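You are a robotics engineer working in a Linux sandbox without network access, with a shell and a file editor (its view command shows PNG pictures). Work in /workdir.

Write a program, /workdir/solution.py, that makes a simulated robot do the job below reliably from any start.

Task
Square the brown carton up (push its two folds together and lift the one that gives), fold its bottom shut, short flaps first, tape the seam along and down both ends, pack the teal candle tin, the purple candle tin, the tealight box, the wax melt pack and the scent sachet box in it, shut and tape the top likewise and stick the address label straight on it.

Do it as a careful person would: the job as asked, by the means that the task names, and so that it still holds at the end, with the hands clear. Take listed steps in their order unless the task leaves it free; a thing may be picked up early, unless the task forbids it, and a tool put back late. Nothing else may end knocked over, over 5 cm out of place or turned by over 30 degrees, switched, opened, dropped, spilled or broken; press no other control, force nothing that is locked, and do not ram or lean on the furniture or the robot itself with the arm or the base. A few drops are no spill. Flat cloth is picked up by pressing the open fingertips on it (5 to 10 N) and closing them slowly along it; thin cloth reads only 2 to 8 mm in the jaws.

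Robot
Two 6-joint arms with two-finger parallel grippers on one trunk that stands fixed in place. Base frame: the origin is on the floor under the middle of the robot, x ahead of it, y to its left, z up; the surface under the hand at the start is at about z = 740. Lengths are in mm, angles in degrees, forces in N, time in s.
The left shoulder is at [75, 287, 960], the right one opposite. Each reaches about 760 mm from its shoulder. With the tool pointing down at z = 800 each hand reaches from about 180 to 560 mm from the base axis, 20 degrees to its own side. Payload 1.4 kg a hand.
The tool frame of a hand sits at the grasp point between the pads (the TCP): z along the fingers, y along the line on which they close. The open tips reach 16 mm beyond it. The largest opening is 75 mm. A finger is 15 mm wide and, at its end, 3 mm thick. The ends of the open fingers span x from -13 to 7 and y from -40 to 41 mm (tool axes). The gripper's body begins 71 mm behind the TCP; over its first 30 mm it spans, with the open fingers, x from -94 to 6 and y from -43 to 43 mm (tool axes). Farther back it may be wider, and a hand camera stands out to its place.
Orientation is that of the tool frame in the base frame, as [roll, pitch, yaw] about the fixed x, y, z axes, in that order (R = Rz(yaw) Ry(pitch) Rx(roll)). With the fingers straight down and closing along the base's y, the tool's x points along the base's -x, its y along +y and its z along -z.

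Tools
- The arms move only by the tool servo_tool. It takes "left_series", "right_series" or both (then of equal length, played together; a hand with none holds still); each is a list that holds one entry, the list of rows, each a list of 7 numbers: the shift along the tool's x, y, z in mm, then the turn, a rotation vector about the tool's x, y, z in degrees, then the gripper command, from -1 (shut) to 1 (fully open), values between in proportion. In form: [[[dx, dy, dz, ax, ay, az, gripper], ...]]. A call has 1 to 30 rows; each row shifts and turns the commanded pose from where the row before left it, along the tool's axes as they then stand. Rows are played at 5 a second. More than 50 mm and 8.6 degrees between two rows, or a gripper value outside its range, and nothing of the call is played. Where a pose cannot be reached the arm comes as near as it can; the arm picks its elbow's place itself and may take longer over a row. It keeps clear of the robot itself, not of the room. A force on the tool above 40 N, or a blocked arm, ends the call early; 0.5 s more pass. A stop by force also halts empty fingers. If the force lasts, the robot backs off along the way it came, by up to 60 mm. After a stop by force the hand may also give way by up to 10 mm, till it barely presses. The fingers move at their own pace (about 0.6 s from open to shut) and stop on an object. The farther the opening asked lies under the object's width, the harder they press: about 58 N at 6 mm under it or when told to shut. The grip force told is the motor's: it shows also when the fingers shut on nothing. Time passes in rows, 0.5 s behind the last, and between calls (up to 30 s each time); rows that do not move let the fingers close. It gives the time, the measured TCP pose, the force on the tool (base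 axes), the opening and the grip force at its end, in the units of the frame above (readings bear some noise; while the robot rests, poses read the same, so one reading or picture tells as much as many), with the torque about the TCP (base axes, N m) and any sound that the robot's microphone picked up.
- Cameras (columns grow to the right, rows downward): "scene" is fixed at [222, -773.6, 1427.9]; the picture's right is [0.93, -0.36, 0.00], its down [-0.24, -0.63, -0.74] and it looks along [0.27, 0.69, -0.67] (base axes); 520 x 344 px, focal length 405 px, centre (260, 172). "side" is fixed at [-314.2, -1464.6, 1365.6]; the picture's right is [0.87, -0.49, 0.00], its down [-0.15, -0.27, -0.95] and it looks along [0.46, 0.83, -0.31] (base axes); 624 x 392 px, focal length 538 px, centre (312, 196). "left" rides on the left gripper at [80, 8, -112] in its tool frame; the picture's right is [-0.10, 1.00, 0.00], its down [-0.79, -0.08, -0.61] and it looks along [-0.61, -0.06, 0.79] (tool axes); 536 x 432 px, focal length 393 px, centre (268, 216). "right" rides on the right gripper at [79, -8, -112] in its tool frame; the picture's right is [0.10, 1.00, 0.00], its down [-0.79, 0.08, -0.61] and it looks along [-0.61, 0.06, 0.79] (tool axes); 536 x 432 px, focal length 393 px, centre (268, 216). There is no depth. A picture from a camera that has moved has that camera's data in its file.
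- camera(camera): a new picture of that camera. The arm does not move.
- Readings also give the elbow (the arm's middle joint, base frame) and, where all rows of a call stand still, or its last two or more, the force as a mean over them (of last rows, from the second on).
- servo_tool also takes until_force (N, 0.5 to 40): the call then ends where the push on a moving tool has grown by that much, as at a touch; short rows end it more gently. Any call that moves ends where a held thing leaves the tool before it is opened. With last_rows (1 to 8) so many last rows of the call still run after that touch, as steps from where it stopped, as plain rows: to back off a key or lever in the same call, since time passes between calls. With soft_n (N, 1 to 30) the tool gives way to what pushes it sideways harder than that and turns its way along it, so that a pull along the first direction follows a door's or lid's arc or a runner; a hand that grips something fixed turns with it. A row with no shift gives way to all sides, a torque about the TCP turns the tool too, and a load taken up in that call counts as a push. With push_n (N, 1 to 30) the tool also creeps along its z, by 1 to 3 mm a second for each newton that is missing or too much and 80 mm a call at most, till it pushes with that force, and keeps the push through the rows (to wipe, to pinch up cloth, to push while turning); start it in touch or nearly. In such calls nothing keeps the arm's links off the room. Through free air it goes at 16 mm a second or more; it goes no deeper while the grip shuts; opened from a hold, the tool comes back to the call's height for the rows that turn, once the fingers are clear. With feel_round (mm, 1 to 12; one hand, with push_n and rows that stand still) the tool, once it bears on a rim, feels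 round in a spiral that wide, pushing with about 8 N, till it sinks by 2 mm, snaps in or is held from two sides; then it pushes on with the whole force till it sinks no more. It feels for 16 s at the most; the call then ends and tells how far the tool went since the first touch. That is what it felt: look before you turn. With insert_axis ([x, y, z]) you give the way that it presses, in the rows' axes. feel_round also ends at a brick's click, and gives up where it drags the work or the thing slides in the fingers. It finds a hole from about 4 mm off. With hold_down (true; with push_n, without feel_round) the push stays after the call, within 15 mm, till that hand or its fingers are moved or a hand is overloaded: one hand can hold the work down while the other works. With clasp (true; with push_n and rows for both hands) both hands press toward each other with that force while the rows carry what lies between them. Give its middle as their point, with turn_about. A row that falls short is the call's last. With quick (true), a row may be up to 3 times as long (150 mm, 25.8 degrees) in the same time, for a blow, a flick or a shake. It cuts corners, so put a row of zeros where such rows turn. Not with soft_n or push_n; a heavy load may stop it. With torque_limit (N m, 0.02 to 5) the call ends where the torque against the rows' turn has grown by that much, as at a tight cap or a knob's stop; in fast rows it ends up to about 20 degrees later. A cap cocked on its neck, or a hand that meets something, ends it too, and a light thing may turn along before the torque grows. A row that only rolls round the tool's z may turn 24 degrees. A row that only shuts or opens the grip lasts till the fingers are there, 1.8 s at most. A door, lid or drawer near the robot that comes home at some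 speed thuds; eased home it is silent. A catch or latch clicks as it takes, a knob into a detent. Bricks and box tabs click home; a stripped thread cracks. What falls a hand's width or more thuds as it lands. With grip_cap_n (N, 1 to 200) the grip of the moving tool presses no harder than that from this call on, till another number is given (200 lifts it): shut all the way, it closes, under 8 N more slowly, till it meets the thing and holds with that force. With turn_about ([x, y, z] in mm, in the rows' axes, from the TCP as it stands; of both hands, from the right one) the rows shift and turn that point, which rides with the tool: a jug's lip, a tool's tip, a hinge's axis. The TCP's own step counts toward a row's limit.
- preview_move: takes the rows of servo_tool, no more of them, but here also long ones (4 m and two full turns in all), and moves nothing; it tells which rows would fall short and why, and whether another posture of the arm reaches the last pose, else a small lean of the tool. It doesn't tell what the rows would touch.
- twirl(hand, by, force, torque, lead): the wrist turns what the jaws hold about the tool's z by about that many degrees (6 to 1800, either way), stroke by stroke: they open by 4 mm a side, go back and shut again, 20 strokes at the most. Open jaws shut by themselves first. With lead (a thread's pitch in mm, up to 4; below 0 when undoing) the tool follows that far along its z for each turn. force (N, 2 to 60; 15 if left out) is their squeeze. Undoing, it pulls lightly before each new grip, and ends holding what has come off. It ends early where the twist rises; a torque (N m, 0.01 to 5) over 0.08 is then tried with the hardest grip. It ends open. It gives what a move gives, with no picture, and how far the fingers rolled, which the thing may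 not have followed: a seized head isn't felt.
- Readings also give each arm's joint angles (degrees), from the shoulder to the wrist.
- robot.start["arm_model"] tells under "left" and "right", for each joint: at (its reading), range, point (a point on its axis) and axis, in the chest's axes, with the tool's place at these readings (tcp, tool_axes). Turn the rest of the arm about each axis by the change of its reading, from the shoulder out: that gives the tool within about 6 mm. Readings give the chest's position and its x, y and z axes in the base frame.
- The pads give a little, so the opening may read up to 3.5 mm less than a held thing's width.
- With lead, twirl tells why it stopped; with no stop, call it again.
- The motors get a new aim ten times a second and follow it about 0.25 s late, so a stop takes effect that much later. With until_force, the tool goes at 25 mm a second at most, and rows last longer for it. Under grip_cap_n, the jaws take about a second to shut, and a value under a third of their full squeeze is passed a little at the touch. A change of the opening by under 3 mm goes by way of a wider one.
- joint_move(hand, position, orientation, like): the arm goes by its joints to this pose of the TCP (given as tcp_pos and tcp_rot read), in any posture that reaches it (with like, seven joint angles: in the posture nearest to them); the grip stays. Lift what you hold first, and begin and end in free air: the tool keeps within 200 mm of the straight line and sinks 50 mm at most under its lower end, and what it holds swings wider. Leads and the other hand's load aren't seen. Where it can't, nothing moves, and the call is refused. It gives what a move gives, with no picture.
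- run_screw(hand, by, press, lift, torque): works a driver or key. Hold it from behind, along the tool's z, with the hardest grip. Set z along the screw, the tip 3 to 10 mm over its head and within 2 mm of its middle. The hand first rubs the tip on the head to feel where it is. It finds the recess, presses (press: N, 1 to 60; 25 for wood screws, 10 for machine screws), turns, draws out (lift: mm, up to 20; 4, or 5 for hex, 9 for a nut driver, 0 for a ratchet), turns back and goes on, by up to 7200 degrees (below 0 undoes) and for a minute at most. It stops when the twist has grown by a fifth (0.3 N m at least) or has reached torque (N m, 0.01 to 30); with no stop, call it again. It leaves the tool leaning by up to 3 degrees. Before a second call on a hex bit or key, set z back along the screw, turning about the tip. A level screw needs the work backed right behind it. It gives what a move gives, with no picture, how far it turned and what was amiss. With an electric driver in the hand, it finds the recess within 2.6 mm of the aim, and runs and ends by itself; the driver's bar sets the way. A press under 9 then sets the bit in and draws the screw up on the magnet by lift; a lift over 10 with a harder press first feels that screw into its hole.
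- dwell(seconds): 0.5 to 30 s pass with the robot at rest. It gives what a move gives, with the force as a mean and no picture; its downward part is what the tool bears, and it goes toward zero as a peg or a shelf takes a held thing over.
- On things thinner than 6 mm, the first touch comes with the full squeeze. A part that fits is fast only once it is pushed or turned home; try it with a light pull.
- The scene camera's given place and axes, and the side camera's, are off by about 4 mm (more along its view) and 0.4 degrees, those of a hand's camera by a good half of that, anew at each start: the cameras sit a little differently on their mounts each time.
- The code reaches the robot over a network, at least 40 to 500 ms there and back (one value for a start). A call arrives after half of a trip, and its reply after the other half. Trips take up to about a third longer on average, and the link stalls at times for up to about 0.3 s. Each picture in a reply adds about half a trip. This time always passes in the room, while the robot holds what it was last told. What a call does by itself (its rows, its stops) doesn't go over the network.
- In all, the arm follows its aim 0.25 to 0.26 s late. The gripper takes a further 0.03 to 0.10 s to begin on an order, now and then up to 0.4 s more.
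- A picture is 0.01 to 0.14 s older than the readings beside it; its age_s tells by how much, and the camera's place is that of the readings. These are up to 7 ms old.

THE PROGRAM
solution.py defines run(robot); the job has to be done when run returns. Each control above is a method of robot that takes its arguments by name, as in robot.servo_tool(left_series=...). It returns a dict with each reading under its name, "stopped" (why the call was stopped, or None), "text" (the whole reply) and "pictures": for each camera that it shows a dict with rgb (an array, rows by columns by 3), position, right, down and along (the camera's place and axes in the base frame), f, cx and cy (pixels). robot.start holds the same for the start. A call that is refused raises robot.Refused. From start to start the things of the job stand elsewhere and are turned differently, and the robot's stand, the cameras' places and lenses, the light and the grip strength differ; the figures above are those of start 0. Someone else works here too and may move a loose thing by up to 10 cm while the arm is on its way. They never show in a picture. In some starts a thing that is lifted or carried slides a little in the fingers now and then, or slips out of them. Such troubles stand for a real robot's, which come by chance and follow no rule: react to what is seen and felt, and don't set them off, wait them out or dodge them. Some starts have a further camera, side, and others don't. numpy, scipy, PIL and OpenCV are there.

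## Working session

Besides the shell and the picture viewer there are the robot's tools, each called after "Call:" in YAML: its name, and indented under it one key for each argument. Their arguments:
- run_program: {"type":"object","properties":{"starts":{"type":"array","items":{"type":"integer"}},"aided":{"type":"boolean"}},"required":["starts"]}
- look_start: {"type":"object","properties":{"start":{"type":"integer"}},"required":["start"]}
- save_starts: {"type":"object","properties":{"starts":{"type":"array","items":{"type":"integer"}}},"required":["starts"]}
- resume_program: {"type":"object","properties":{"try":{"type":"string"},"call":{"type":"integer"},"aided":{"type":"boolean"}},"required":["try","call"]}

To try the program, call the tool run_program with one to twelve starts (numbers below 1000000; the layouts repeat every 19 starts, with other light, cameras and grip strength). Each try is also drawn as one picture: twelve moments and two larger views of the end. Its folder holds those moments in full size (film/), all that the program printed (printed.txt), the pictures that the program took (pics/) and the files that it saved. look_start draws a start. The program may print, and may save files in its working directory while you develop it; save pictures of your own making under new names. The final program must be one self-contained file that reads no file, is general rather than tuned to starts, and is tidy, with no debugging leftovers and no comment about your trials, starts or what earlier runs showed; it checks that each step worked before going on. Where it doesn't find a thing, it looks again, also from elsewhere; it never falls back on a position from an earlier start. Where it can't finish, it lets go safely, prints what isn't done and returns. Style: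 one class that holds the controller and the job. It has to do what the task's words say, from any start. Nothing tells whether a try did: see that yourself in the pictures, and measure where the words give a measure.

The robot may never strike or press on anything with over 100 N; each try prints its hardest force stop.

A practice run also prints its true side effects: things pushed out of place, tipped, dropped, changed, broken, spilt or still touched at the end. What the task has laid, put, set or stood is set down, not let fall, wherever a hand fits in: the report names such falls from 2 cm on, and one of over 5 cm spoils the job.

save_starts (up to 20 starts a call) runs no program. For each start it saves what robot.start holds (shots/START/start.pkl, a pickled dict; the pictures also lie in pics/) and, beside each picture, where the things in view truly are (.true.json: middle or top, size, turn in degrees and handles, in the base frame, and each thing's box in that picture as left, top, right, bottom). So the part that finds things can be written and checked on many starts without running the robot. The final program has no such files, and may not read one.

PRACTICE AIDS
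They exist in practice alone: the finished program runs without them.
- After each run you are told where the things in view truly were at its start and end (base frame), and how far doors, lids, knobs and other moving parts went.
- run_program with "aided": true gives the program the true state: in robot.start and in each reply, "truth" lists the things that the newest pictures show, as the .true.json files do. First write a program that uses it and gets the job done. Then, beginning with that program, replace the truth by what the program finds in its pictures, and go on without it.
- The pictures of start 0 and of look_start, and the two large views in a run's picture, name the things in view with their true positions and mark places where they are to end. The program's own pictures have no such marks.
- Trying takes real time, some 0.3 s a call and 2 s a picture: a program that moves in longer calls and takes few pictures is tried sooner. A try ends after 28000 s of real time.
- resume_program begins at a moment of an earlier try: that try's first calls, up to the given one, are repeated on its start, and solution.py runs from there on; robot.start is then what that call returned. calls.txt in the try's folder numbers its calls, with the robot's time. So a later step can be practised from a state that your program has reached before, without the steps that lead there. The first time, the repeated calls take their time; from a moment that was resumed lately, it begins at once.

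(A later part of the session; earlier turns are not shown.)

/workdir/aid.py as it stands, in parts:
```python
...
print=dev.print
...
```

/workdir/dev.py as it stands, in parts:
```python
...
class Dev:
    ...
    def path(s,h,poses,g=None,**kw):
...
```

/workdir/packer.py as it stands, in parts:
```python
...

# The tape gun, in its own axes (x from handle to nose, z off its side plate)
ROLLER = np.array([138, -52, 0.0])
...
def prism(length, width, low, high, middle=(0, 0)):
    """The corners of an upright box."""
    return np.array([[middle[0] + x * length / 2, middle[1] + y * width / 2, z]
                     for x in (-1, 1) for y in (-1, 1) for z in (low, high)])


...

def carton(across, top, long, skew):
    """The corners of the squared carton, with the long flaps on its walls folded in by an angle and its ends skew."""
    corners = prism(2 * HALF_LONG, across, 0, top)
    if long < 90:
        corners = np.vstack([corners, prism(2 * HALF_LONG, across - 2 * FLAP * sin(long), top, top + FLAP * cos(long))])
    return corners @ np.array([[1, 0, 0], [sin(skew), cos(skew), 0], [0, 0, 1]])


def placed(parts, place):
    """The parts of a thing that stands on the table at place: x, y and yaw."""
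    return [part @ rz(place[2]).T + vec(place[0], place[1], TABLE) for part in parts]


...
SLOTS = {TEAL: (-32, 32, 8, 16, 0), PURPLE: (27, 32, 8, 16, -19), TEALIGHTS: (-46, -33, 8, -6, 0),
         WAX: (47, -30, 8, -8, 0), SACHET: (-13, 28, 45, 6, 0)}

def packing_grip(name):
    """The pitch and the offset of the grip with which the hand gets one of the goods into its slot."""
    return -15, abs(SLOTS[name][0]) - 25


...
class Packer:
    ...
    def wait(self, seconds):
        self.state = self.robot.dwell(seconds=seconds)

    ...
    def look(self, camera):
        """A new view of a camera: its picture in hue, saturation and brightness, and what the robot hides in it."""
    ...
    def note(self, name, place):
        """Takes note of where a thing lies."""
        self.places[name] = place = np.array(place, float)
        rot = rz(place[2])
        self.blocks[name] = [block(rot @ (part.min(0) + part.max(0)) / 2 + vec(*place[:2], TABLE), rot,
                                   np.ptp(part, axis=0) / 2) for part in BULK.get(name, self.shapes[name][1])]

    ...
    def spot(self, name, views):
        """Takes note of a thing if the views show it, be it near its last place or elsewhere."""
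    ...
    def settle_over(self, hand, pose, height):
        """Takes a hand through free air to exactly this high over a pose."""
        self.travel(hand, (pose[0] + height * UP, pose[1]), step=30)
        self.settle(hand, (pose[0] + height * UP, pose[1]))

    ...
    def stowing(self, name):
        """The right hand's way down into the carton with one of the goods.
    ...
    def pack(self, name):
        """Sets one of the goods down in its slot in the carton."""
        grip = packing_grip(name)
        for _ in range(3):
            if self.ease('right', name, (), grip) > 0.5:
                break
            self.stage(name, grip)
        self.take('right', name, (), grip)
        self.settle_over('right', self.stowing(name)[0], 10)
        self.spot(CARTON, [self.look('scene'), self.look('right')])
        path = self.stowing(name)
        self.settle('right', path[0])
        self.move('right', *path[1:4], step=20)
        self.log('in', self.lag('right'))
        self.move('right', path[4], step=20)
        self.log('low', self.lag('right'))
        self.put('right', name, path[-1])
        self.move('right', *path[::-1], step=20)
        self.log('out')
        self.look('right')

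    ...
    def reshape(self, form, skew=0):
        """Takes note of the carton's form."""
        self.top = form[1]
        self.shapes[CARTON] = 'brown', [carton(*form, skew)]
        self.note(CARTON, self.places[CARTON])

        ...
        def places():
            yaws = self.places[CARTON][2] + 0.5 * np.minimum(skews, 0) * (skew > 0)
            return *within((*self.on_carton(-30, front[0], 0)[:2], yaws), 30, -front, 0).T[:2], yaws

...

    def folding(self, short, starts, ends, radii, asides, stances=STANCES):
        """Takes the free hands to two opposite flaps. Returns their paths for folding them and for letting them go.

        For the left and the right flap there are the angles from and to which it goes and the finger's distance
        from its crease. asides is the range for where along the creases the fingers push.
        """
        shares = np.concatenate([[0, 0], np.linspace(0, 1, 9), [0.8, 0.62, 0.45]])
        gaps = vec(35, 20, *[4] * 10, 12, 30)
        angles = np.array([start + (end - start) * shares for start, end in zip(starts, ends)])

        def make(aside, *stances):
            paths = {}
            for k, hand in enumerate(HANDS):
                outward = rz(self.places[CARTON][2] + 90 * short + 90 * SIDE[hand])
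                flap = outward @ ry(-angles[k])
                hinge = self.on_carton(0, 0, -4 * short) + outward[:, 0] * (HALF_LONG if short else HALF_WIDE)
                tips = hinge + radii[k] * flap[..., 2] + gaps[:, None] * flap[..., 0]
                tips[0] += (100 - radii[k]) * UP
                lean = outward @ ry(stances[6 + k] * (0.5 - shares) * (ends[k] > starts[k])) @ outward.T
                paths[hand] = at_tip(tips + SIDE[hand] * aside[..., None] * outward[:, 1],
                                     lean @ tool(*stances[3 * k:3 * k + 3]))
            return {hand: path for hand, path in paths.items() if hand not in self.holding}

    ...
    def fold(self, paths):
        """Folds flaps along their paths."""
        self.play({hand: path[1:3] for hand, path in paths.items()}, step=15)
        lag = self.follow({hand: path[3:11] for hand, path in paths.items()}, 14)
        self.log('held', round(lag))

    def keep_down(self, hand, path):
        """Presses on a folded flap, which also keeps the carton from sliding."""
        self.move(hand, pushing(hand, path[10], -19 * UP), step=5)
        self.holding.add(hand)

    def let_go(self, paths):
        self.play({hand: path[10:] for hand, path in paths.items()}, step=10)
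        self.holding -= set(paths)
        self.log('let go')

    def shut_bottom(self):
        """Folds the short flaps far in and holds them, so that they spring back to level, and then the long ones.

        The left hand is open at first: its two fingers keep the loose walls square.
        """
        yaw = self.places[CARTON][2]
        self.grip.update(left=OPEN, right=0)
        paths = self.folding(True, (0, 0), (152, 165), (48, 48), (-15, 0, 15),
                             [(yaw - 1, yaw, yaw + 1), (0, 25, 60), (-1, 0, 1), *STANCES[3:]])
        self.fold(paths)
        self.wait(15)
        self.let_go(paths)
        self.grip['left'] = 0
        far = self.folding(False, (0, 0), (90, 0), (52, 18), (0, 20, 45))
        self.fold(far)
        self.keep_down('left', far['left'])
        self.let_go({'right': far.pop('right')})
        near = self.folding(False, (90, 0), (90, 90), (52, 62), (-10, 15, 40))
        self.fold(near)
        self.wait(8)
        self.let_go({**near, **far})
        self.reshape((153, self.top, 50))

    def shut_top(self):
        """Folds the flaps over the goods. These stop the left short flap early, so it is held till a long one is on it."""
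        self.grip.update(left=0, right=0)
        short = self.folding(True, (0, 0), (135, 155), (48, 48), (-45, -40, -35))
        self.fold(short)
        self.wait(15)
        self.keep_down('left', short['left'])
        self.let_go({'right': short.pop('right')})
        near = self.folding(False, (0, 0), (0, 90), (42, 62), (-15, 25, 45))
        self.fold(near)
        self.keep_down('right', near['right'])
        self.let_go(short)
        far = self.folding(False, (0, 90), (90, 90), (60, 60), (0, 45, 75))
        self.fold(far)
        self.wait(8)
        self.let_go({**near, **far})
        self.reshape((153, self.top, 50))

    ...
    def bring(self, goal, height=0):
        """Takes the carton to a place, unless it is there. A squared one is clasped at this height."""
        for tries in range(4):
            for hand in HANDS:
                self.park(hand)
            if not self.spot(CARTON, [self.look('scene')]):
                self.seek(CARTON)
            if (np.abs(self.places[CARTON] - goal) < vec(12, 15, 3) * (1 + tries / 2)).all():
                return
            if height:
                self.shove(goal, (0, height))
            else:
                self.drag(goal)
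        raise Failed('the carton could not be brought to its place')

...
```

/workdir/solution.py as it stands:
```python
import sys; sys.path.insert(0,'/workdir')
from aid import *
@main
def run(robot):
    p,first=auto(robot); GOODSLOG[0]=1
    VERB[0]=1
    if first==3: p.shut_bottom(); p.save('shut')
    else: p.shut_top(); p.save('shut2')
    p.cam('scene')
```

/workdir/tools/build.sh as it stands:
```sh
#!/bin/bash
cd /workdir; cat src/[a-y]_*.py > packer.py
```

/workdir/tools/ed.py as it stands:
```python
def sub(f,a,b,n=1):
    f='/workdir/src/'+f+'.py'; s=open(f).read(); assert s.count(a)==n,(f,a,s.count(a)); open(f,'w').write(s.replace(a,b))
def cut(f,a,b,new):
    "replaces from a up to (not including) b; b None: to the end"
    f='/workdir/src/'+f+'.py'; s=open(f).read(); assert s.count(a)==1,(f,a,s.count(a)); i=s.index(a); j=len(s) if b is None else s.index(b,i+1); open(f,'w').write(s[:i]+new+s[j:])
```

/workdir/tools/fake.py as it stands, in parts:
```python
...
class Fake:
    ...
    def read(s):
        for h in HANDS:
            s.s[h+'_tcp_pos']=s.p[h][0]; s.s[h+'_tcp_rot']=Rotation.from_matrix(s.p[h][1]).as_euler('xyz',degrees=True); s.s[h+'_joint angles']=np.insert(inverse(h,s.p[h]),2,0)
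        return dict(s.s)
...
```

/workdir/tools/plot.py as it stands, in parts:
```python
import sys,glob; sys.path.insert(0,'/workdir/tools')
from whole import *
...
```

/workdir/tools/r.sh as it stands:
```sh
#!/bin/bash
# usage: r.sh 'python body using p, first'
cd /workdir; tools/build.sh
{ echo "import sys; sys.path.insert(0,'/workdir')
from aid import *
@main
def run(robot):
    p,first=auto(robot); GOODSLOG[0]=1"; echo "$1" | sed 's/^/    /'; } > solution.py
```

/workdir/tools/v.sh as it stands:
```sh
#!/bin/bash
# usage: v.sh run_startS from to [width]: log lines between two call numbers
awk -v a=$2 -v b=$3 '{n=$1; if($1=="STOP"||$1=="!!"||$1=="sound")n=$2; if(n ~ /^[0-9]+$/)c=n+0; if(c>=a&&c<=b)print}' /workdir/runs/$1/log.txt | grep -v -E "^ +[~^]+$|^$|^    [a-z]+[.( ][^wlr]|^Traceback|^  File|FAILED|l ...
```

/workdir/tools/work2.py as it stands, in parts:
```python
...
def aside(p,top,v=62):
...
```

```bash
cd /workdir; d=$(ls -d runs/*_start14 | tail -1); awk '$1>=297' $d/log.txt | sed -E 's/ (kw|lbf|rbf|lw|rw)=[0-9]+//g; s/ +/ /g' | cut -c1-190; grep -c . runs/080_start0/calls.txt; sed -n '548,552p' runs/080_start0/calls.txt | cut -c1-100
```

```text
from 077_start14/upend
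 297 L(395 -156 950)lag(-18.3 6.4 -16.4)(2 4 4) R(304 -220 938)lag(16.8 4.9 11.0)(-4 -2 -2) C(330 -247 871)y-59t92 fbf=5 kbf=57
 298 L(390 -160 941)lag(-15.3 7.8 -17.2)(3 1 5) R(305 -220 940)lag(12.3 4.0 6.9)(-4 -1 -1) C(331 -247 872)y-59t92 fbf=4 kbf=70
 299 L(390 -159 940)lag(-12.6 8.5 -16.6)(0 0 4) R(304 -219 937)lag(9.0 3.0 4.9)(-4 -1 0) C(332 -246 871)y-59t92 fbf=4 kbf=70
 300 L(390 -162 933)lag(-13.1 9.7 -19.1)(2 0 5) R(303 -219 937)lag(7.6 1.9 3.2)(-2 -1 -1) C(331 -246 869)y-59t91 fbf=4 kbf=76
 301 L(385 -163 921)lag(-9.7 11.5 -18.7)(-1 2 4) R(302 -219 936)lag(7.0 0.9 2.7)(-0 -1 0) C(330 -246 868)y-59t91 fbf=3 kbf=89
301 held 4 L(385 -163 921)(-1 2 4) R(302 -219 936)(-0 -1 0) C(330 -246 868)y-59t91 fbf=3 kbf=89
 302 L(385 -159 913)lag(-25.1 40.9 -49.1)(-0 -0 17) C(332 -245 866)y-59t90 kbf=90
 303 R(282 -236 936)lag(-2.7 0.8 -0.8)(3 0 1) C(332 -245 866)y-59t90 kbf=90
303 let go L(385 -159 913)(-1 1 17) R(282 -236 936)(3 0 1) C(332 -245 866)y-59t90 kbf=90
303 plan folding 1.00 [ 9. -25. 13. -22. -21. 1. 14. 19. 19.] 0.4s
 304 R(290 -260 1018)lag(-0.8 1.5 -0.7)(-2 0 -2) C(332 -245 866)y-59t90 kbf=90
 305 R(313 -239 979)lag(2.1 -2.5 -0.1)(-2 -1 -2) C(332 -245 866)y-59t90 kbf=90
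 306 R(320 -235 978)lag(6.5 -2.5 0.5)(-4 -1 -0) C(333 -244 866)y-59t90 fbf=6 kbf=90
 307 R(329 -229 977)lag(12.3 -1.0 -0.7)(-6 0 2) C(337 -242 866)y-59t90 fbf=10 kbf=90 ktf=11
 308 R(331 -228 976)lag(15.9 -0.5 -0.9)(-5 -0 3) C(338 -241 866)y-59t91 fbf=11 kbf=90 ktf=12
 309 R(342 -223 971)lag(18.8 1.5 -0.8)(-6 -2 4) C(344 -237 866)y-59t91 fbf=15 kbf=90 ktf=17
 310 R(350 -219 963)lag(22.0 4.8 0.1)(-7 -4 2) C(347 -236 866)y-59t92 fbf=22 kbf=90 ktf=18
 311 R(357 -213 956)lag(24.1 6.2 -1.2)(-6 -4 2) C(347 -236 866)y-59t92 fbf=35 kbf=90 ktf=19
 312 R(367 -207 945)lag(22.4 5.4 -1.5)(-6 -3 3) C(347 -236 866)y-59t92 fbf=52 kbf=90
 313 R(372 -203 934)lag(18.8 3.6 -2.5)(-5 -3 3) C(347 -236 866)y-59t92 fbf=66 kbf=90
 314 R(372 -203 933)lag(14.9 1.4 -2.7)(-5 -2 2) C(347 -236 866)y-59t92 fbf=66 kbf=90
 315 R(375 -202 922)lag(10.7 -0.5 -4.4)(-3 -2 4) C(347 -236 866)y-59t91 fbf=78 kbf=90
 316 R(375 -202 920)lag(6.1 -2.6 -3.8)(-1 0 5) C(347 -236 866)y-59t91 fbf=80 kbf=90
 317 R(374 -203 921)lag(2.5 -4.3 -4.1)(2 0 5) C(347 -236 866)y-59t91 fbf=80 kbf=90
317 held 5 L(393 -153 912)(0 2 15) R(374 -203 921)(2 0 5) C(347 -236 866)y-59t91 fbf=80 kbf=90
 319 R(333 -229 983)lag(-0.8 -0.8 0.2)(1 0 0) L(424 -140 979)lag(-1.6 0.3 -2.6)(-1 0 1) C(334 -243 866)y-59t90 fbf=47 kbf=53 ktf=9
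319 let go L(424 -140 979)(-1 0 1) R(333 -229 983)(1 0 0) C(334 -243 866)y-59t90 fbf=47 kbf=53 ktf=9
608
548 1059.8 s servo_tool
549 1062.9 s servo_tool
550 1063.0 s camera
551 1070.0 s servo_tool
552 1075.5 s servo_tool
```

```bash
cd /workdir; python3 - <<'X'
import sys; sys.path.insert(0,'/workdir/tools')
from ed import *
cut('f_carton','        far = self.folding(False, (0, 0), (90, 0)','    def shut_top','''        for ends, radii, folded in (((90, 0), (55, 18), (50, 0)), ((0, 90), (-6, 55), 50)):
            paths = self.folding(False, (0, 0), ends, radii, (-30, 10, 45))
            self.fold(paths)
            self.wait(8)
            self.let_go(paths)
            self.reshape((153, self.top, folded))

''')
cut('a_sight','def carton(','def placed','''def carton(across, top, long, skew):
    """The corners of the squared carton, with its ends skew and the long flaps, or far and near one, folded in."""
    flaps = [prism(2 * HALF_LONG, 0, top, top + FLAP * cos(angle), (0, side * (across / 2 - FLAP * sin(angle))))[1::4]
             for side, angle in zip((1, -1), np.broadcast_to(long, 2))]
    corners = np.vstack([prism(2 * HALF_LONG, across, 0, top), *flaps])
    return corners @ np.array([[1, 0, 0], [sin(skew), cos(skew), 0], [0, 0, 1]])


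''')
X
tools/r.sh "VERB[0]=1
if first==3: p.shut_bottom(); p.save('shut')
else: p.shut_top(); p.save('shut2')
p.cam('scene')"
```

```text
(no output)
```

Call:
resume_program:
  try: "077_start14"
  call: 260
  aided: true

```text
start 14: the program ran to its end; ended at 616 s after 62 calls; force stops 0; side effects: none; picture: runs/083_start14/film.png
truly, at the start (base frame, mm): brown carton middle [405.0, -320.0, 742.0], turned -59.0 degrees; candle tin middle [467.0, -19.0, 759.0], turned 65.0 degrees; brown carton inside top [367.0, -343.0, 818.0], turned -59.0 degrees; candle tin middle [298.0, -95.0, 759.0], turned 75.0 degrees; tealight box middle [369.0, 125.0, 758.0], turned 148.0 degrees; wax melt pack middle [336.0, 30.0, 752.0], turned 4.0 degrees; scent sachet box middle [562.0, -214.0, 751.0], turned -70.0 degrees; address label middle [566.0, -66.0, 815.0], turned -80.0 degrees; brown carton left bottom flap middle [317.0, -338.0, 748.0], turned to 0.0 degrees (shut 90.0, open 0.0); brown carton left wall middle [389.0, -294.0, 748.0], turned to 2.0 degrees (shut 90.0, open 0.0); brown carton front bottom flap middle [329.0, -365.0, 742.0], turned to 0.0 degrees (shut 90.0, open 0.0); brown carton left top flap middle [462.0, -250.0, 748.0], turned to 0.0 degrees (shut 90.0, open 0.0); brown carton front top flap middle [481.0, -274.0, 742.0], turned to 0.0 degrees (shut 90.0, open 0.0); brown carton back bottom flap middle [406.0, -494.0, 751.0], turned to 0.0 degrees (shut 90.0, open 0.0); brown carton back wall middle [482.0, -448.0, 751.0], turned to 178.0 degrees (shut 90.0, open 0.0); brown carton right bottom flap middle [425.0, -518.0, 744.0], turned to -0.0 degrees (shut 90.0, open 0.0)
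truly, at the end (base frame, mm): brown carton middle [329.0, -251.0, 866.0], turned -57.0 degrees; candle tin middle [416.0, 189.0, 759.0], turned 107.0 degrees; brown carton inside top [394.0, -209.0, 911.0], turned -57.0 degrees; candle tin middle [281.0, -26.0, 759.0], turned 66.0 degrees; tealight box middle [369.0, 125.0, 758.0], turned 148.0 degrees; wax melt pack middle [499.0, 119.0, 752.0], turned -23.0 degrees; scent sachet box middle [309.0, 24.0, 751.0], turned 68.0 degrees; address label middle [566.0, -66.0, 815.0], turned -80.0 degrees; brown carton front bottom flap middle [353.0, -235.0, 942.0], turned to 48.7 degrees (shut 90.0, open 0.0); brown carton back wall middle [462.0, -173.0, 866.0], turned to 92.6 degrees (shut 90.0, open 0.0); brown carton back bottom flap middle [436.0, -189.0, 941.0], turned to 52.1 degrees (shut 90.0, open 0.0); brown carton left bottom flap middle [356.0, -155.0, 908.0], turned to 97.7 degrees (shut 90.0, open 0.0); brown carton right bottom flap middle [434.0, -268.0, 911.0], turned to 92.9 degrees (shut 90.0, open 0.0); brown carton back top flap middle [461.0, -173.0, 778.0], turned to 1.1 degrees (shut 90.0, open 0.0); brown carton left wall middle [337.0, -122.0, 866.0], turned to 87.4 degrees (shut 90.0, open 0.0); brown carton right wall middle [454.0, -301.0, 866.0], turned to 87.4 degrees (shut 90.0, open 0.0)
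truly, parts that move: brown carton left bottom flap turns from 90 (shut) to 0 (open) degrees: 0 at the start, 0 to 160.8 on the way, 97.7 at the end; brown carton left wall turns from 90 (shut) to 0 (open) degrees: 2 at the start, 2 to 91.3 on the way, 87.4 at the end; brown carton front bottom flap turns from 90 (shut) to 0 (open) degrees: 0 at the start, 0 to 83.6 on the way, 48.7 at the end; brown carton left top flap turns from 90 (shut) to 0 (open) degrees: 0 at the start, 0 to 0.1 on the way, 0.1 at the end; brown carton front top flap turns from 90 (shut) to 0 (open) degrees: 0 at the start, -0.5 to 2 on the way, 1.4 at the end; brown carton back bottom flap turns from 90 (shut) to 0 (open) degrees: 0 at the start, -1.5 to 89.5 on the way, 52.1 at the end; brown carton back wall turns from 90 (shut) to 0 (open) degrees: 178 at the start, 88.7 to 178 on the way, 92.6 at the end; brown carton right bottom flap turns from 90 (shut) to 0 (open) degrees: -0 at the start, -0 to 153.1 on the way, 92.9 at the end
```

Call:
resume_program:
  try: "080_start0"
  call: 550
  aided: true

```text
start 0: the program ran to its end; ended at 1066 s after 0 calls; force stops 0; side effects: none; picture: runs/084_start0/film.png
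truly, at the start (base frame, mm): brown carton middle [471.0, -198.0, 742.0], turned -90.0 degrees; candle tin middle [322.0, 179.0, 759.0], turned 124.0 degrees; brown carton inside top [427.0, -198.0, 818.0], turned -90.0 degrees; candle tin middle [620.0, -54.0, 759.0], turned -35.0 degrees; tealight box middle [451.0, 22.0, 758.0], turned 11.0 degrees; wax melt pack middle [431.0, 267.0, 752.0], turned -58.0 degrees; scent sachet box middle [311.0, -8.0, 751.0], turned -95.0 degrees; address label middle [563.0, 68.0, 815.0], turned -92.0 degrees; brown carton left bottom flap middle [386.0, -168.0, 748.0], turned to 0.0 degrees (shut 90.0, open 0.0); brown carton front bottom flap middle [382.0, -198.0, 742.0], turned to 0.0 degrees (shut 90.0, open 0.0); brown carton left wall middle [471.0, -168.0, 748.0], turned to 2.0 degrees (shut 90.0, open 0.0); brown carton back bottom flap middle [383.0, -348.0, 751.0], turned to 0.0 degrees (shut 90.0, open 0.0); brown carton right bottom flap middle [387.0, -378.0, 744.0], turned to -0.0 degrees (shut 90.0, open 0.0); brown carton back wall middle [472.0, -348.0, 751.0], turned to 178.0 degrees (shut 90.0, open 0.0); brown carton left top flap middle [556.0, -167.0, 748.0], turned to 0.0 degrees (shut 90.0, open 0.0); brown carton right wall middle [472.0, -378.0, 744.0], turned to 2.0 degrees (shut 90.0, open 0.0)
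truly, at the end (base frame, mm): brown carton middle [459.0, -109.0, 792.0], turned -57.0 degrees; candle tin middle [402.0, -105.0, 766.0], turned -110.0 degrees; brown carton inside top [394.0, -150.0, 748.0], turned -57.0 degrees; candle tin middle [435.0, -149.0, 765.0], turned -66.0 degrees; tealight box middle [344.0, 79.0, 761.0], turned -62.0 degrees; wax melt pack middle [426.0, 262.0, 752.0], turned -57.0 degrees; scent sachet box middle [288.0, 10.0, 751.0], turned -25.0 degrees; address label middle [563.0, 68.0, 815.0], turned -92.0 degrees; brown carton left top flap middle [337.0, -62.0, 877.0], turned to -1.3 degrees (shut 90.0, open 0.0); brown carton back top flap middle [332.0, -196.0, 881.0], turned to -0.0 degrees (shut 90.0, open 0.0); brown carton front top flap middle [458.0, -109.0, 881.0], turned to 1.1 degrees (shut 90.0, open 0.0); brown carton right top flap middle [453.0, -242.0, 877.0], turned to 0.3 degrees (shut 90.0, open 0.0); brown carton left wall middle [338.0, -63.0, 792.0], turned to 88.1 degrees (shut 90.0, open 0.0); brown carton back wall middle [332.0, -196.0, 792.0], turned to 91.9 degrees (shut 90.0, open 0.0); brown carton left bottom flap middle [359.0, -94.0, 746.0], turned to 89.8 degrees (shut 90.0, open 0.0); brown carton back bottom flap middle [364.0, -175.0, 742.0], turned to 90.1 degrees (shut 90.0, open 0.0)
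truly, parts that move: brown carton left bottom flap turns from 90 (shut) to 0 (open) degrees: 0 at the start, 0 to 97.3 on the way, 89.8 at the end; brown carton front bottom flap turns from 90 (shut) to 0 (open) degrees: 0 at the start, 0 to 90.2 on the way, 90.1 at the end; brown carton left wall turns from 90 (shut) to 0 (open) degrees: 2 at the start, 2 to 88.1 on the way, 88.1 at the end; brown carton back bottom flap turns from 90 (shut) to 0 (open) degrees: 0 at the start, 0 to 90.1 on the way, 90.1 at the end; brown carton right bottom flap turns from 90 (shut) to 0 (open) degrees: -0 at the start, -0 to 89.9 on the way, 89.8 at the end; brown carton back wall turns from 90 (shut) to 0 (open) degrees: 178 at the start, 91.9 to 178 on the way, 91.9 at the end; brown carton left top flap turns from 90 (shut) to 0 (open) degrees: 0 at the start, -1.3 to 0.7 on the way, -1.3 at the end; brown carton right wall turns from 90 (shut) to 0 (open) degrees: 2 at the start, 2 to 88.1 on the way, 88.1 at the end
EXC
```

```bash
cd /workdir; d=$(ls -d runs/*_start14 | tail -1); awk '$1>=300' $d/log.txt | sed -E 's/ (kw|lbf|rbf|lw|rw)=[0-9]+//g; s/lag\([^)]*\)//g; s/ +/ /g' | cut -c1-190;  d=$(ls -d runs/*_start0 | tail -1); awk '$1>=572' $d/log.txt | sed -E 's/ (kw|lbf|rbf|fbf|kbf|lw|rw)=[0-9]+//g; s/ [cstw]\([^ ]* [^ ]* [^ ]*//g; s/lag\([^)]*\)//g; s/ +/ /g' | cut -c1-190
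```

```text
from 077_start14/upend
 300 L(401 -186 922)(1 -0 4) R(317 -239 936)(0 -0 -0) C(337 -243 866)y-58t90 kbf=89 ktf=5
300 held 3 L(401 -186 922)(1 -0 4) R(317 -239 936)(0 -0 -0) C(337 -243 866)y-58t90 kbf=89 ktf=5
 302 L(441 -161 979)(-3 3 -1) R(297 -253 937)(1 2 0) C(335 -244 866)y-59t90 kbf=52
302 let go L(441 -161 979)(-3 3 -1) R(297 -253 937)(1 2 0) C(335 -244 866)y-59t90 kbf=52
302 plan folding 1.00 [ 12. 9. -2. -60. -10. 9. 27. 8. 11.] 0.3s
 303 L(480 -131 1018)(-4 3 -2) C(335 -244 866)y-59t90 kbf=52
 304 R(289 -254 1018)(-1 1 -1) C(335 -244 866)y-59t90 kbf=52
305 spot carton (391 -206 -58) moved (2 -2 -1) 0.82 1.00 err (-11 1 0)
 306 L(455 -154 907)(3 -1 -1) R(315 -237 973)(-2 0 -0) C(334 -245 867)y-58t90 fbf=3 kbf=52
 307 L(457 -152 909)(3 -1 -1) R(322 -232 971)(-5 -0 -0) C(336 -244 868)y-58t90 fbf=7 kbf=52
 308 L(460 -152 912)(2 2 -2) R(329 -229 968)(-4 -2 1) C(339 -242 874)y-59t93 fbf=10 kbf=52
 309 L(458 -152 911)(6 2 -1) R(330 -228 967)(-3 -4 2) C(338 -242 873)y-59t93 fbf=12 kbf=52
 310 L(457 -152 910)(8 1 -1) R(331 -228 968)(-6 -2 0) C(338 -243 874)y-59t93 fbf=12 kbf=52
 311 L(457 -152 911)(4 5 -1) R(338 -222 966)(-8 -4 1) C(338 -242 874)y-59t93 fbf=23 kbf=52
 312 L(456 -152 911)(9 2 -1) R(348 -216 960)(-9 -4 0) C(337 -243 875)y-58t93 fbf=37 kbf=52
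 313 L(453 -152 913)(8 1 -1) R(355 -212 951)(-7 -3 1) C(336 -244 873)y-58t92 fbf=51 kbf=52
 314 L(446 -154 915)(6 2 1) R(370 -208 945)(-8 -2 2) C(333 -250 866)y-57t90 fbf=64 kbf=52
 315 L(446 -154 914)(-0 4 2) R(372 -207 946)(-4 -1 1) C(332 -251 866)y-57t90 fbf=65 kbf=52
 316 L(448 -154 913)(2 2 0) R(372 -207 945)(2 -1 4) C(332 -251 866)y-57t90 fbf=66 kbf=52
 317 L(448 -154 910)(-2 2 0) R(373 -206 934)(-1 -1 3) C(331 -252 866)y-57t90 fbf=74 kbf=52
 318 L(453 -154 911)(-2 1 0) R(369 -207 932)(2 0 3) C(330 -252 866)y-57t90 fbf=75 kbf=52
 319 L(454 -153 911)(-0 0 1) R(365 -207 922)(2 -1 5) C(328 -253 866)y-57t90 fbf=83 kbf=52
319 held 2 L(454 -153 911)(-0 0 1) R(365 -207 922)(2 -1 5) C(328 -253 866)y-57t90 fbf=83 kbf=52
 321 L(477 -142 911)(-4 2 1) R(333 -228 978)(2 0 0) C(329 -251 866)y-57t90 fbf=49 kbf=52
321 let go L(477 -142 911)(-4 2 1) R(333 -228 978)(2 0 0) C(329 -251 866)y-57t90 fbf=49 kbf=52
Traceback (most recent call last):
 File "/workdir/aid.py", line 77, in run
 try: f(robot)
 ~^^^^^^^
 File "solution.py", line 5, in run
 p,first=auto(robot); GOODSLOG[0]=1
 ~~~~^^^^^^^
 File "/workdir/aid.py", line 149, in auto
 raise Exception('no state')
Exception: no state
```

```bash
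cd /workdir; python3 - <<'X'
import sys; sys.path.insert(0,'/workdir/tools')
from ed import *
sub('d_goods','''        self.settle_over('right', self.stowing(name)[0], 10)
        self.spot(CARTON, [self.look('scene'), self.look('right')])
''','''        self.spot(CARTON, [self.look('scene')])
        self.settle_over('right', self.stowing(name)[0], 10)
        before = self.places[CARTON]
        self.spot(CARTON, [self.look('scene'), self.look('right')])
        if np.abs(self.places[CARTON] - before).max() < 20:
            self.note(CARTON, before)
''')
sub('a_sight','WAX: (47, -30, 8, -8, 0)','WAX: (45, -30, 8, -8, 0)')
sub('a_sight','abs(SLOTS[name][0]) - 25','abs(SLOTS[name][0]) - 22')
X
cat > tools/g.sh <<'X'
#!/bin/bash
# usage: g.sh [from] [to] [width]: the newest run's log, shortened
d=${D:-$(ls -d /workdir/runs/* | tail -1)}; POS=${POS:-} /workdir/tools/v.sh $(basename $d) ${1:-0} ${2:-9999} 400 | sed -E 's/ (kw|lbf|rbf|fbf|kbf|lw|rw)=(8[6-9]|9[0-4])//g' | sed -E "${DROP:-s/x/x/}" | grep -v -E "${SKIP:-^zzz}" | cut -c1-${3:-200}
X
chmod +x tools/g.sh; tools/r.sh "p.work_through(first)"
```

```text
(no output)
```

Call:
resume_program:
  try: "077_start4"
  call: 317
  aided: true

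```text
start 4: the program ran to its end; ended at 1434 s after 375 calls; force stops 2, the hardest at 50 N; side effects: pk gun is still touched; pk carton is still touched; pk carton front top is still touched; picture: runs/085_start4/film.png
truly, at the start (base frame, mm): brown carton middle [402.0, -135.0, 742.0], turned -83.0 degrees; candle tin middle [600.0, 313.0, 759.0], turned -75.0 degrees; brown carton inside top [358.0, -140.0, 818.0], turned -83.0 degrees; candle tin middle [682.0, -23.0, 759.0], turned -91.0 degrees; tealight box middle [471.0, 39.0, 758.0], turned -153.0 degrees; wax melt pack middle [498.0, 151.0, 752.0], turned 86.0 degrees; scent sachet box middle [598.0, 215.0, 751.0], turned 3.0 degrees; address label middle [616.0, 110.0, 815.0], turned -90.0 degrees; brown carton left bottom flap middle [314.0, -116.0, 748.0], turned to 0.0 degrees (shut 90.0, open 0.0); brown carton front bottom flap middle [314.0, -146.0, 742.0], turned to 0.0 degrees (shut 90.0, open 0.0); brown carton left wall middle [399.0, -105.0, 748.0], turned to 2.0 degrees (shut 90.0, open 0.0); brown carton left top flap middle [483.0, -94.0, 748.0], turned to 0.0 degrees (shut 90.0, open 0.0); brown carton back bottom flap middle [333.0, -295.0, 751.0], turned to 0.0 degrees (shut 90.0, open 0.0); brown carton front top flap middle [491.0, -124.0, 742.0], turned to 0.0 degrees (shut 90.0, open 0.0); brown carton back wall middle [421.0, -284.0, 751.0], turned to 178.0 degrees (shut 90.0, open 0.0); brown carton right bottom flap middle [341.0, -324.0, 744.0], turned to -0.0 degrees (shut 90.0, open 0.0)
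truly, at the end (base frame, mm): brown carton middle [463.0, -108.0, 791.0], turned -83.0 degrees; candle tin middle [425.0, -64.0, 769.0], turned 34.0 degrees; brown carton inside top [381.0, -118.0, 758.0], turned -83.0 degrees; candle tin middle [431.0, -125.0, 768.0], turned -116.0 degrees; tealight box middle [373.0, -77.0, 776.0], turned -92.0 degrees; wax melt pack middle [393.0, -170.0, 768.0], turned 118.0 degrees; scent sachet box middle [425.0, -76.0, 800.0], turned 81.0 degrees; address label middle [616.0, 110.0, 815.0], turned -90.0 degrees; brown carton front top flap middle [504.0, -103.0, 857.0], turned to -57.8 degrees (shut 90.0, open 0.0); brown carton left top flap middle [384.0, -48.0, 833.0], turned to 113.8 degrees (shut 90.0, open 0.0); brown carton left wall middle [374.0, -14.0, 802.0], turned to 87.6 degrees (shut 90.0, open 0.0); red tape gun middle [382.0, -46.0, 877.0], turned -75.0 degrees; brown carton front bottom flap middle [418.0, -114.0, 747.0], turned to 90.0 degrees (shut 90.0, open 0.0); brown carton right top flap middle [401.0, -188.0, 850.0], turned to 87.5 degrees (shut 90.0, open 0.0); brown carton left bottom flap middle [374.0, -53.0, 755.0], turned to 89.7 degrees (shut 90.0, open 0.0); brown carton back top flap middle [334.0, -130.0, 898.0], turned to 13.9 degrees (shut 90.0, open 0.0)
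truly, parts that move: brown carton left bottom flap turns from 90 (shut) to 0 (open) degrees: 0 at the start, 0 to 162.9 on the way, 89.7 at the end; brown carton front bottom flap turns from 90 (shut) to 0 (open) degrees: 0 at the start, 0 to 90.5 on the way, 90 at the end; brown carton left wall turns from 90 (shut) to 0 (open) degrees: 2 at the start, 2 to 135 on the way, 87.6 at the end; brown carton left top flap turns from 90 (shut) to 0 (open) degrees: 0 at the start, -0.4 to 114.4 on the way, 113.8 at the end; brown carton back bottom flap turns from 90 (shut) to 0 (open) degrees: 0 at the start, -14.2 to 90.4 on the way, 90 at the end; brown carton front top flap turns from 90 (shut) to 0 (open) degrees: 0 at the start, -67.8 to 4.1 on the way, -57.8 at the end; brown carton back wall turns from 90 (shut) to 0 (open) degrees: 178 at the start, 45 to 178 on the way, 92.4 at the end; brown carton right bottom flap turns from 90 (shut) to 0 (open) degrees: -0 at the start, -0 to 151.2 on the way, 89.7 at the end
EXC
```

```bash
cd /workdir; SKIP="took|why|plan (carr|stage)|spot (teal|purp|wax|scent)| in | low |put" tools/g.sh
```

```text
from 077_start4/upright
344 spot carton (397 -156 -55) moved (1 -0 1) 0.97 1.00 err (-2 -4 1)
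349 spot carton (397 -145 -56) moved (-1 11 -1) 0.72 1.23 err (-2 7 0)
357 out C(461 -106 792)y-56t90 c(-25 30 26)y-59t8
##### teal call 358 t 727.2
383 spot carton (397 -155 -55) moved (-0 0 -0) 0.97 0.98 err (-2 -4 1)
387 spot carton (400 -155 -56) moved (3 0 -0) 0.92 1.23 err (1 -3 1)
398 out C(454 -99 792)y-58t90 c(-29 29 26)y-59t0 c(25 33 26)y-13t7
##### purple call 399 t 802.7
432 spot carton (390 -150 -56) moved (-7 6 -1) 0.95 1.00 err (-2 -4 2)
438 spot carton (389 -139 -58) moved (-1 10 -1) 0.76 1.27 err (-2 7 -0)
445 out C(454 -104 792)y-58t90 c(-31 47 26)y-57t0 c(26 47 26)y-21t8 t(-38 -15 25)y-9t0
##### tealight call 446 t 908.1
491 spot carton (389 -151 -57) moved (-2 -1 -1) 0.95 0.98 err (-1 -4 1)
496 spot carton (392 -153 -58) moved (4 -2 -1) 0.76 1.20 err (2 -6 0)
502 out C(459 -101 792)y-54t90 c(-32 47 26)y-56t0 c(23 49 25)y-25t7 t(-38 -15 25)y-8t0 w(51 -10 19)y-1t0
##### wax call 503 t 1038.8
537 spot carton (397 -154 -53) moved (8 -3 5) 0.96 0.95 err (-2 -5 1)
542 spot carton (395 -147 -54) moved (-2 7 -1) 0.77 1.22 err (-4 3 0)
552 out C(459 -101 792)y-54t90 c(-33 47 26)y-56t0 c(23 49 25)y-25t7 s(-11 21 56)y2t5 t(-38 -15 25)y-8t0 w(51 -10 19)y-1t0
##### scent call 553 t 1154.3
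553 plan folding 0.56 [-37. 7. 46. -11. 75. 37. -6. 28. 24.] 1.6s
556 spot carton (397 -154 -53) moved (-0 0 -0) 0.96 0.75 err (-2 -4 1)
576 held 11 C(460 -102 792)y-54t90 c(-32 47 26)y-56t0 c(23 47 25)y-25t7 ltf=114 rtf=152 s(-11 21 55)y4t0 t(-38 -16 25)y-8t0 w(52 -10 19)y-1t0
579 let go C(460 -102 792)y-54t90 c(-32 47 26)y-56t0 c(23 47 25)y-25t7 ltf=114 rtf=93 s(-11 21 55)y4t0 t(-38 -16 25)y-8t0 w(51 -10 19)y-1t0
579 plan folding 1.00 [ 6. 16. 5. -28. -26. 3. 55. 13. 17.] 0.5s
598 held 54 C(468 -46 792)y-46t90 c(-33 48 26)y-53t1 c(23 48 25)y-25t7 ktf=29 ltf=101 rtf=93 s(-7 35 56)y9t1 t(-39 -14 25)y-8t0 w(50 -10 19)y-1t0
600 let go C(431 -17 823)y-47t80 c(22 50 63)y-23t15 ktf=6 ltf=83 rtf=92 s(-10 42 93)y8t11 t(-40 -11 69)y-9t11 w(50 -10 70)y-2t11
600 plan folding 1.00 [ 58. 2. 16. -24. 9. 10. 5. 19. 13.] 0.2s
614 held 9 C(357 -57 801)y-79t98 c(19 38 29)y-32t11 ktf=13 ltf=69 rtf=92 w(53 -1 19)y20t8
616 let go C(364 -58 792)y-79t90 c(18 41 25)y-32t6 ktf=13 ltf=69 rtf=92 s(-17 37 56)y5t0 w(52 1 19)y21t0
##### shut2 call 616 t 1279.2
623 spot carton (286 -76 -78) moved (-111 78 -25) 0.63 1.77 err ?
623 plan shove 0.93 [34. -9. 1. 33. -7. 23.] 0.2s
626 spot carton (287 -82 -79) moved (1 -6 -1) 1.00 0.40 err (-3 -7 -0)
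632 met (-3.7 1.9) C(366 -63 792)y-79t90 c(-36 44 26)y-52t0 c(18 41 25)y-32t6 ltf=69 rtf=92 s(-16 37 56)y5t0 t(-41 -8 25)y-9t0 w(52 1 19)y21t0
633 shoved 5.4 C(504 -172 792)y-67t90 ltf=68 rtf=92
634 released C(504 -172 792)y-67t90 ktf=13 ltf=68 rtf=92
637 spot carton (433 -207 -67) moved (-2 -7 -3) 0.63 1.00 err ?
637 plan hold_flaps 1.00 [ 40. -60.] 0.0s
640 spot carton (432 -207 -67) moved (-0 -0 0) 0.66 0.97 err (-2 -3 0)
645 seam -16.5 -3.4 0.044 0.018 C(504 -171 792)y-67t90 c(-36 43 26)y-53t0 c(19 41 25)y-32t6 ktf=13 ltf=114 s(-16 37 56)y4t0 t(-42 -8 25)y-10t0 w(52 -0 19)y20t0
645 down C(504 -171 792)y-67t90 c(-36 43 26)y-53t0 c(19 41 25)y-32t6 ktf=13 ltf=114 s(-16 37 56)y4t0 t(-42 -8 25)y-10t0 w(52 -0 19)y20t0
645 plan take_gun 1.00 [-42. 180. -15.] 0.1s
647 spot tape gun (393 -607 34) moved (-5 -3 0) 1.00 0.62 err (0 -2 1)
652 gun 22.1 C(504 -171 792)y-67t90 c(-36 43 26)y-53t0 c(19 41 25)y-32t6 ktf=13 ltf=114 s(-16 37 56)y4t0 t(-42 -8 25)y-10t0 w(52 -0 19)y20t0
658 roller -6.5 36.6 C(504 -171 792)y-67t90 G(519 -386 993)t86 c(-36 43 26)y-53t0 c(19 41 25)y-32t6 ktf=13 ltf=114 s(-16 36 56)y4t0 t(-43 -8 25)y-10t0 w(52 -0 19)y20t0
660 roller -0.5 35.9 C(504 -171 792)y-67t90 G(514 -391 994)t86 c(-36 43 26)y-53t0 c(19 41 25)y-32t6 ktf=13 ltf=114 s(-16 36 56)y4t0 t(-43 -8 25)y-10t0 w(52 -0 19)y20t0
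663 roll [125. -68. 0. -1.] [123. -9. -74.] [ 2.2 2.4 -4.7] C(504 -171 792)y-67t90 G(503 -367 899)t86 c(-36 43 26)y-53t0 c(19 41 25)y-32t6 ktf=13 ltf=114 s(-16 36 56)y4t0 t(-43 -8 25)y-10t0 w(52 -0 19
664 roll [120. -68. 0. -2.5] [115. -8. -75.] [ 3.7 1.2 -3.9] C(504 -171 792)y-67t90 G(502 -362 898)t86 c(-36 43 26)y-53t0 c(19 41 25)y-32t6 ktf=13 ltf=114 s(-16 36 56)y4t0 t(-43 -8 25)y-10t0 w(52 -0 1
665 roll [112.1 -68. 0. -5.5] [ 79. -10. -76.] [ 3.1 1.1 -5. ] C(489 -142 792)y-70t90 G(493 -338 892)t85 c(-37 43 26)y-52t0 c(17 41 25)y-32t6 ktf=13 ltf=114 s(-18 36 56)y5t0 t(-43 -9 25)y-9t0 w(52 0 1
666 roll [112.1 -44. 0. -5.5] [ 79. -5. -52.] [ 1.1 -0. -6.1] C(489 -142 792)y-70t90 G(496 -335 917)t85 c(-37 43 26)y-52t0 c(17 41 25)y-32t6 ktf=13 ltf=114 s(-18 36 56)y5t0 t(-43 -9 25)y-9t0 w(52 0 19
667 roll [112.1 -21. 0. -5.5] [ 78. -3. -30.] [ 2.8 0.2 -6.6] C(489 -142 792)y-70t90 G(498 -334 939)t85 c(-36 43 26)y-52t0 c(18 40 25)y-32t6 ktf=13 ltf=114 s(-17 36 56)y5t0 t(-42 -9 25)y-9t0 w(53 -0 1
668 roll [115.1 -21. 0. -2.3] [ 94. 1. -28.] [-0.5 -0.7 -4.7] C(489 -142 792)y-70t90 G(504 -340 943)t86 c(-36 43 26)y-52t0 c(18 40 25)y-32t6 ktf=13 ltf=114 s(-17 36 56)y5t0 t(-42 -9 25)y-9t0 w(53 -0 1
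669 roll [ 94.5 -28.5 3. 0. 6. ] [ 93. -15. -52.] [ 1.8 1.5 -3.9] C(489 -142 792)y-70t90 G(488 -333 923)t82 c(-36 43 26)y-52t0 c(18 40 25)y-32t6 ktf=13 ltf=114 s(-17 36 56)y5t0 t(-42 -9 25)y-9t0 w(53 
670 roll [ 45. -52.4 12. 0. 6.5] [ 59. -15. -80.] [ 2.1 1.6 -0.8] C(482 -123 792)y-69t90 G(467 -278 902)t82 c(-37 43 26)y-52t1 c(18 40 25)y-32t6 ktf=13 ltf=114 s(-17 37 56)y5t1 t(-43 -8 25)y-9t0 w(53 
670 plan hold_aside 0.70 [-72. -36. 37. -42.] 1.2s
674 roll [ 25. -80.2 23.5 0. 6.5] [ 78. -0. -83.] [ 7.9 -0.7 4. ] C(482 -122 792)y-72t90 G(468 -255 901)t87 c(-37 45 26)y-52t0 c(18 42 25)y-32t6 ftf=-59 ktf=13 ltf=68 rtf=92 s(-17 38 56)y5t0 t(-42 -7 
675 roll [ 0. -82.8 35. 0. 6.5] [ 76. -10. -66.] [14.9 -0.9 5.5] C(480 -120 792)y-72t90 G(449 -228 909)t90 c(-36 45 26)y-53t0 c(19 41 25)y-33t6 ftf=-59 ktf=13 ltf=68 rtf=92 s(-16 38 56)y4t0 t(-42 -7 2
676 roll [-22.5 -66.4 46.5 0. 6.5] [ 49. -4. -31.] [20.8 1.4 21. ] C(479 -120 792)y-72t90 G(432 -180 932)t94 c(-36 44 26)y-53t0 c(19 41 25)y-33t6 ftf=-60 ktf=13 ltf=68 rtf=92 s(-16 38 56)y4t0 t(-42 -7
677 roll [-45. -31.4 58. 0. 6.5] [ 12. -10. -8.] [22.2 -2. 25.9] C(462 -113 794)y-80t90 G(410 -134 944)t94 c(-38 45 27)y-52t1 c(16 44 26)y-31t6 ftf=-62 ktf=14 ltf=69 rtf=92 s(-18 40 57)y5t1 w(52 3 21)
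678 roll [-65. -8. 63. 0. 6.5] [-47. 17. -27.] [ 3.6 -1.6 1.6] C(456 -110 792)y-83t90 G(401 -66 921)t89 c(18 44 25)y-31t6 ftf=-62 ktf=14 ltf=70 rtf=128 s(-17 39 56)y6t0 w(54 3 19)y21t0
679 roll [-85. -26.7 68. 0. 6.5] [-67. 21. -45.] [ 3.5 -0.2 5.1] C(465 -108 791)y-83t79 G(393 -37 891)t88 c(13 50 29)y-32t12 ftf=-52 ltf=108 rtf=134 s(-26 54 61)y2t13 w(53 7 32)y21t11
680 roll [-91. -45.4 68. 0. 6.5] [-67. 18. -48.] [ 2.4 -1. 10.4] C(463 -108 791)y-83t81 G(388 -35 885)t89 c(13 50 28)y-33t10 ftf=-56 ltf=112 rtf=134 s(-26 53 60)y2t11 w(53 6 29)y21t9
681 roll [-95. -45.4 68. 0. 6.5] [-68. 15. -49.] [6. 0. 7.1] C(462 -108 791)y-83t82 G(386 -34 884)t89 c(13 49 28)y-33t9 ftf=-58 ltf=112 rtf=134 s(-26 52 60)y2t10 w(53 6 28)y21t8
682 roll [-99. -45.4 68. 0. 6.5] [-70. 13. -49.] [5.5 1. 6.4] C(461 -109 792)y-83t84 G(384 -32 882)t89 c(13 48 27)y-33t8 ftf=-60 ktf=14 ltf=112 rtf=133 s(-26 50 59)y1t9 w(53 5 27)y21t6
683 roll [-103. -45.4 68. 0. 6.5] [-73. 9. -49.] [6.7 1.4 5.3] C(460 -109 792)y-83t85 G(380 -31 882)t89 c(13 49 27)y-33t7 ftf=-62 ktf=14 ltf=112 rtf=131 s(-28 49 59)y-3t9 w(53 6 25)y21t5
684 roll [-107. -45.4 68. 0. 6.5] [-77. 5. -50.] [7.6 0.3 6.9] C(459 -109 792)y-83t86 G(376 -29 882)t89 c(13 48 26)y-34t6 ftf=-64 ktf=14 ltf=111 rtf=129 s(-30 47 59)y-7t9 w(53 5 24)y21t4
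685 roll [-111. -45.4 68. 0. 6.5] [-80. 2. -50.] [7. 1.2 7.8] C(459 -109 792)y-83t87 G(372 -28 882)t89 c(13 48 26)y-34t6 ftf=-64 ktf=14 ltf=111 rtf=127 s(-33 45 59)y-10t9 w(53 5 23)y21t3
686 roll [-115. -45.4 68. 0. 6.5] [-83. -1. -51.] [7.9 1.9 8.9] C(458 -109 792)y-83t87 G(369 -27 882)t89 c(13 47 26)y-34t6 ftf=-66 ktf=14 ltf=111 rtf=124 s(-34 44 59)y-14t9 w(53 5 22)y21t3
687 roll [-119. -45.4 68. 0. 6.5] [-85. -3. -51.] [ 8.1 -0.1 7.4] C(458 -109 792)y-83t88 G(368 -26 882)t90 c(13 47 25)y-34t5 ftf=-66 ktf=14 ltf=111 rtf=119 s(-35 45 59)y-16t9 w(53 5 22)y21t2
688 roll [-123. -45.4 68. 0. 6.5] [-87. -5. -51.] [ 9. -0.9 7.1] C(457 -109 792)y-83t89 G(366 -25 881)t90 c(14 47 25)y-34t5 ftf=-67 ktf=14 ltf=111 rtf=119 s(-34 43 58)y-16t8 w(54 3 21)y21t1
689 roll [-127. -45.4 68. 0. 6.5] [-88. -7. -51.] [ 9.1 -1.1 8.5] C(457 -109 792)y-83t89 G(366 -24 881)t90 c(14 47 25)y-34t5 ftf=-68 ktf=14 ltf=112 rtf=118 s(-35 44 58)y-16t7 w(54 3 21)y21t1
690 roll [-131. -45.4 68. 0. 6.5] [-90. -8. -50.] [ 9.3 -1.1 8.6] C(457 -109 792)y-83t89 G(365 -22 881)t90 c(14 47 25)y-34t5 ftf=-68 ktf=14 ltf=113 rtf=116 w(54 3 20)y21t1
691 roll [-89.8 -50.4 68. 5.5] [-51. -1. -47.] [-0.6 0.2 -4.1] C(463 -108 791)y-83t82 G(382 -46 877)t88 c(13 49 28)y-33t9 ftf=-58 ktf=14 ltf=114 rtf=88 w(53 6 28)y21t8
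 !! 692 right row 1 (row 1: the arm would meet the robot's body; short by 6.0 mm and 0.0 degrees) 
 ('shut2', self.shut_top), ('tape2', lambda: self.seal(self.final))]
packer.Failed: the tape gun was stopped
```

```bash
cd /workdir; python3 - <<'X'
import sys; sys.path.insert(0,'/workdir/tools')
from ed import *
sub('f_carton','radii, asides, stances=STANCES):','radii, asides, stances=STANCES, offset=0):')
sub('f_carton','''asides is the range for where along the creases the fingers push.''','''asides is the range for where along the creases the hands push, the left one with an offset.''')
sub('f_carton','tips + SIDE[hand] * aside[..., None] * outward[:, 1],','tips + (SIDE[hand] * aside[..., None] + offset * (k == 0)) * outward[:, 1],')
cut('f_carton','    def keep_down','    def let_go','')
cut('f_carton','        for ends, radii, folded in','    # The tape gun','''        self.fold_long((90, 0), (55, 18), (50, 0))
        self.fold_long((0, 90), (-6, 55), 50)

    def fold_long(self, ends, radii, folded):
        """Folds one long flap while the other hand backs the carton. Then the long flaps are folded this far."""
        paths = self.folding(False, (0, 0), ends, radii, (-30, 10, 45))
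        self.fold(paths)
        self.wait(8)
        self.let_go(paths)
        self.reshape((153, self.top, folded))

    def shut_top(self):
        """Folds the flaps over the goods.

        These leave the left short flap no room to be bent far in, so it is held till the near long flap is on it.
        The hand that holds it has its other finger behind the far wall, which backs the carton.
        """
        yaw = self.places[CARTON][2]
        self.grip.update(left=60, right=0)
        short = self.folding(True, (0, 0), (100, 155), (36, 48), (-29, -28, -27),
                             [(yaw - 1, yaw, yaw + 1), (50, 65, 85), (-1, 0, 1), *STANCES[3:]], -30)
        self.fold(short)
        self.wait(15)
        self.holding.add('left')
        self.let_go({'right': short.pop('right')})
        near = self.folding(False, (0, 0), (0, 90), (0, 58), (35, 60, 80))
        self.fold(near)
        self.wait(8)
        self.let_go(near)
        self.let_go(short)
        self.reshape((153, self.top, (0, 50)))
        self.grip['left'] = 0
        self.fold_long((90, 0), (55, -6), 50)

''')
X
tools/r.sh "VERB[0]=1; p.shut_top(); p.save('shut2'); p.cam('scene')"; cat tools/w.sh; cat > /tmp/t.py <<'X'
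import sys; sys.path.insert(0,'/workdir'); sys.path.insert(0,'/workdir/tools')
print(open('/workdir/tools/dry.py').read()[:2500])
X
python3 /tmp/t.py
```

```text
#!/bin/bash
cd /workdir; tools/build.sh; export OMP_NUM_THREADS=1; A=(); B=(); k=0; for s in "$@"; do if ((k++%2)); then B+=($s); else A+=($s); fi; done
python tools/whole.py ${A[@]} > view/w1.txt 2>&1 & python tools/whole.py ${B[@]} > view/w2.txt 2>&1; wait
cat view/w1.txt view/w2.txt | grep -v -E '^ *$|^ +[~^]+$' | sed 's/fake: out of range/OOR/' | uniq -w 8 | cut -c1-220
"plans on a saved state with the kinematic stand-in"
import sys; sys.path.insert(0,'/workdir'); sys.path.insert(0,'/workdir/tools')
import aid,dev,builtins
from aid import *
from fake import Fake
aid.print=print=builtins.print
class Dry(Aid):
        st=pickle.load(open('/workdir/runs/'+path+'.state','rb'))
        r=Fake(17,dict(st['command'])); Packer.__init__(s,r); s.__dict__.update(st); s.state=r.start; s.state['stopped']=None; r.s['stopped']=None
    def look(s,c): return None
    def spot(s,n,v): return True
    def log(s,*a): pass
    def cam(s,c): pass
    def feel(s,steps,count,give): return {h:s.tip(h)+(17 if np.abs(steps[h][2])<1 else 9)*steps[h]/np.linalg.norm(steps[h]) for h in steps}
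```

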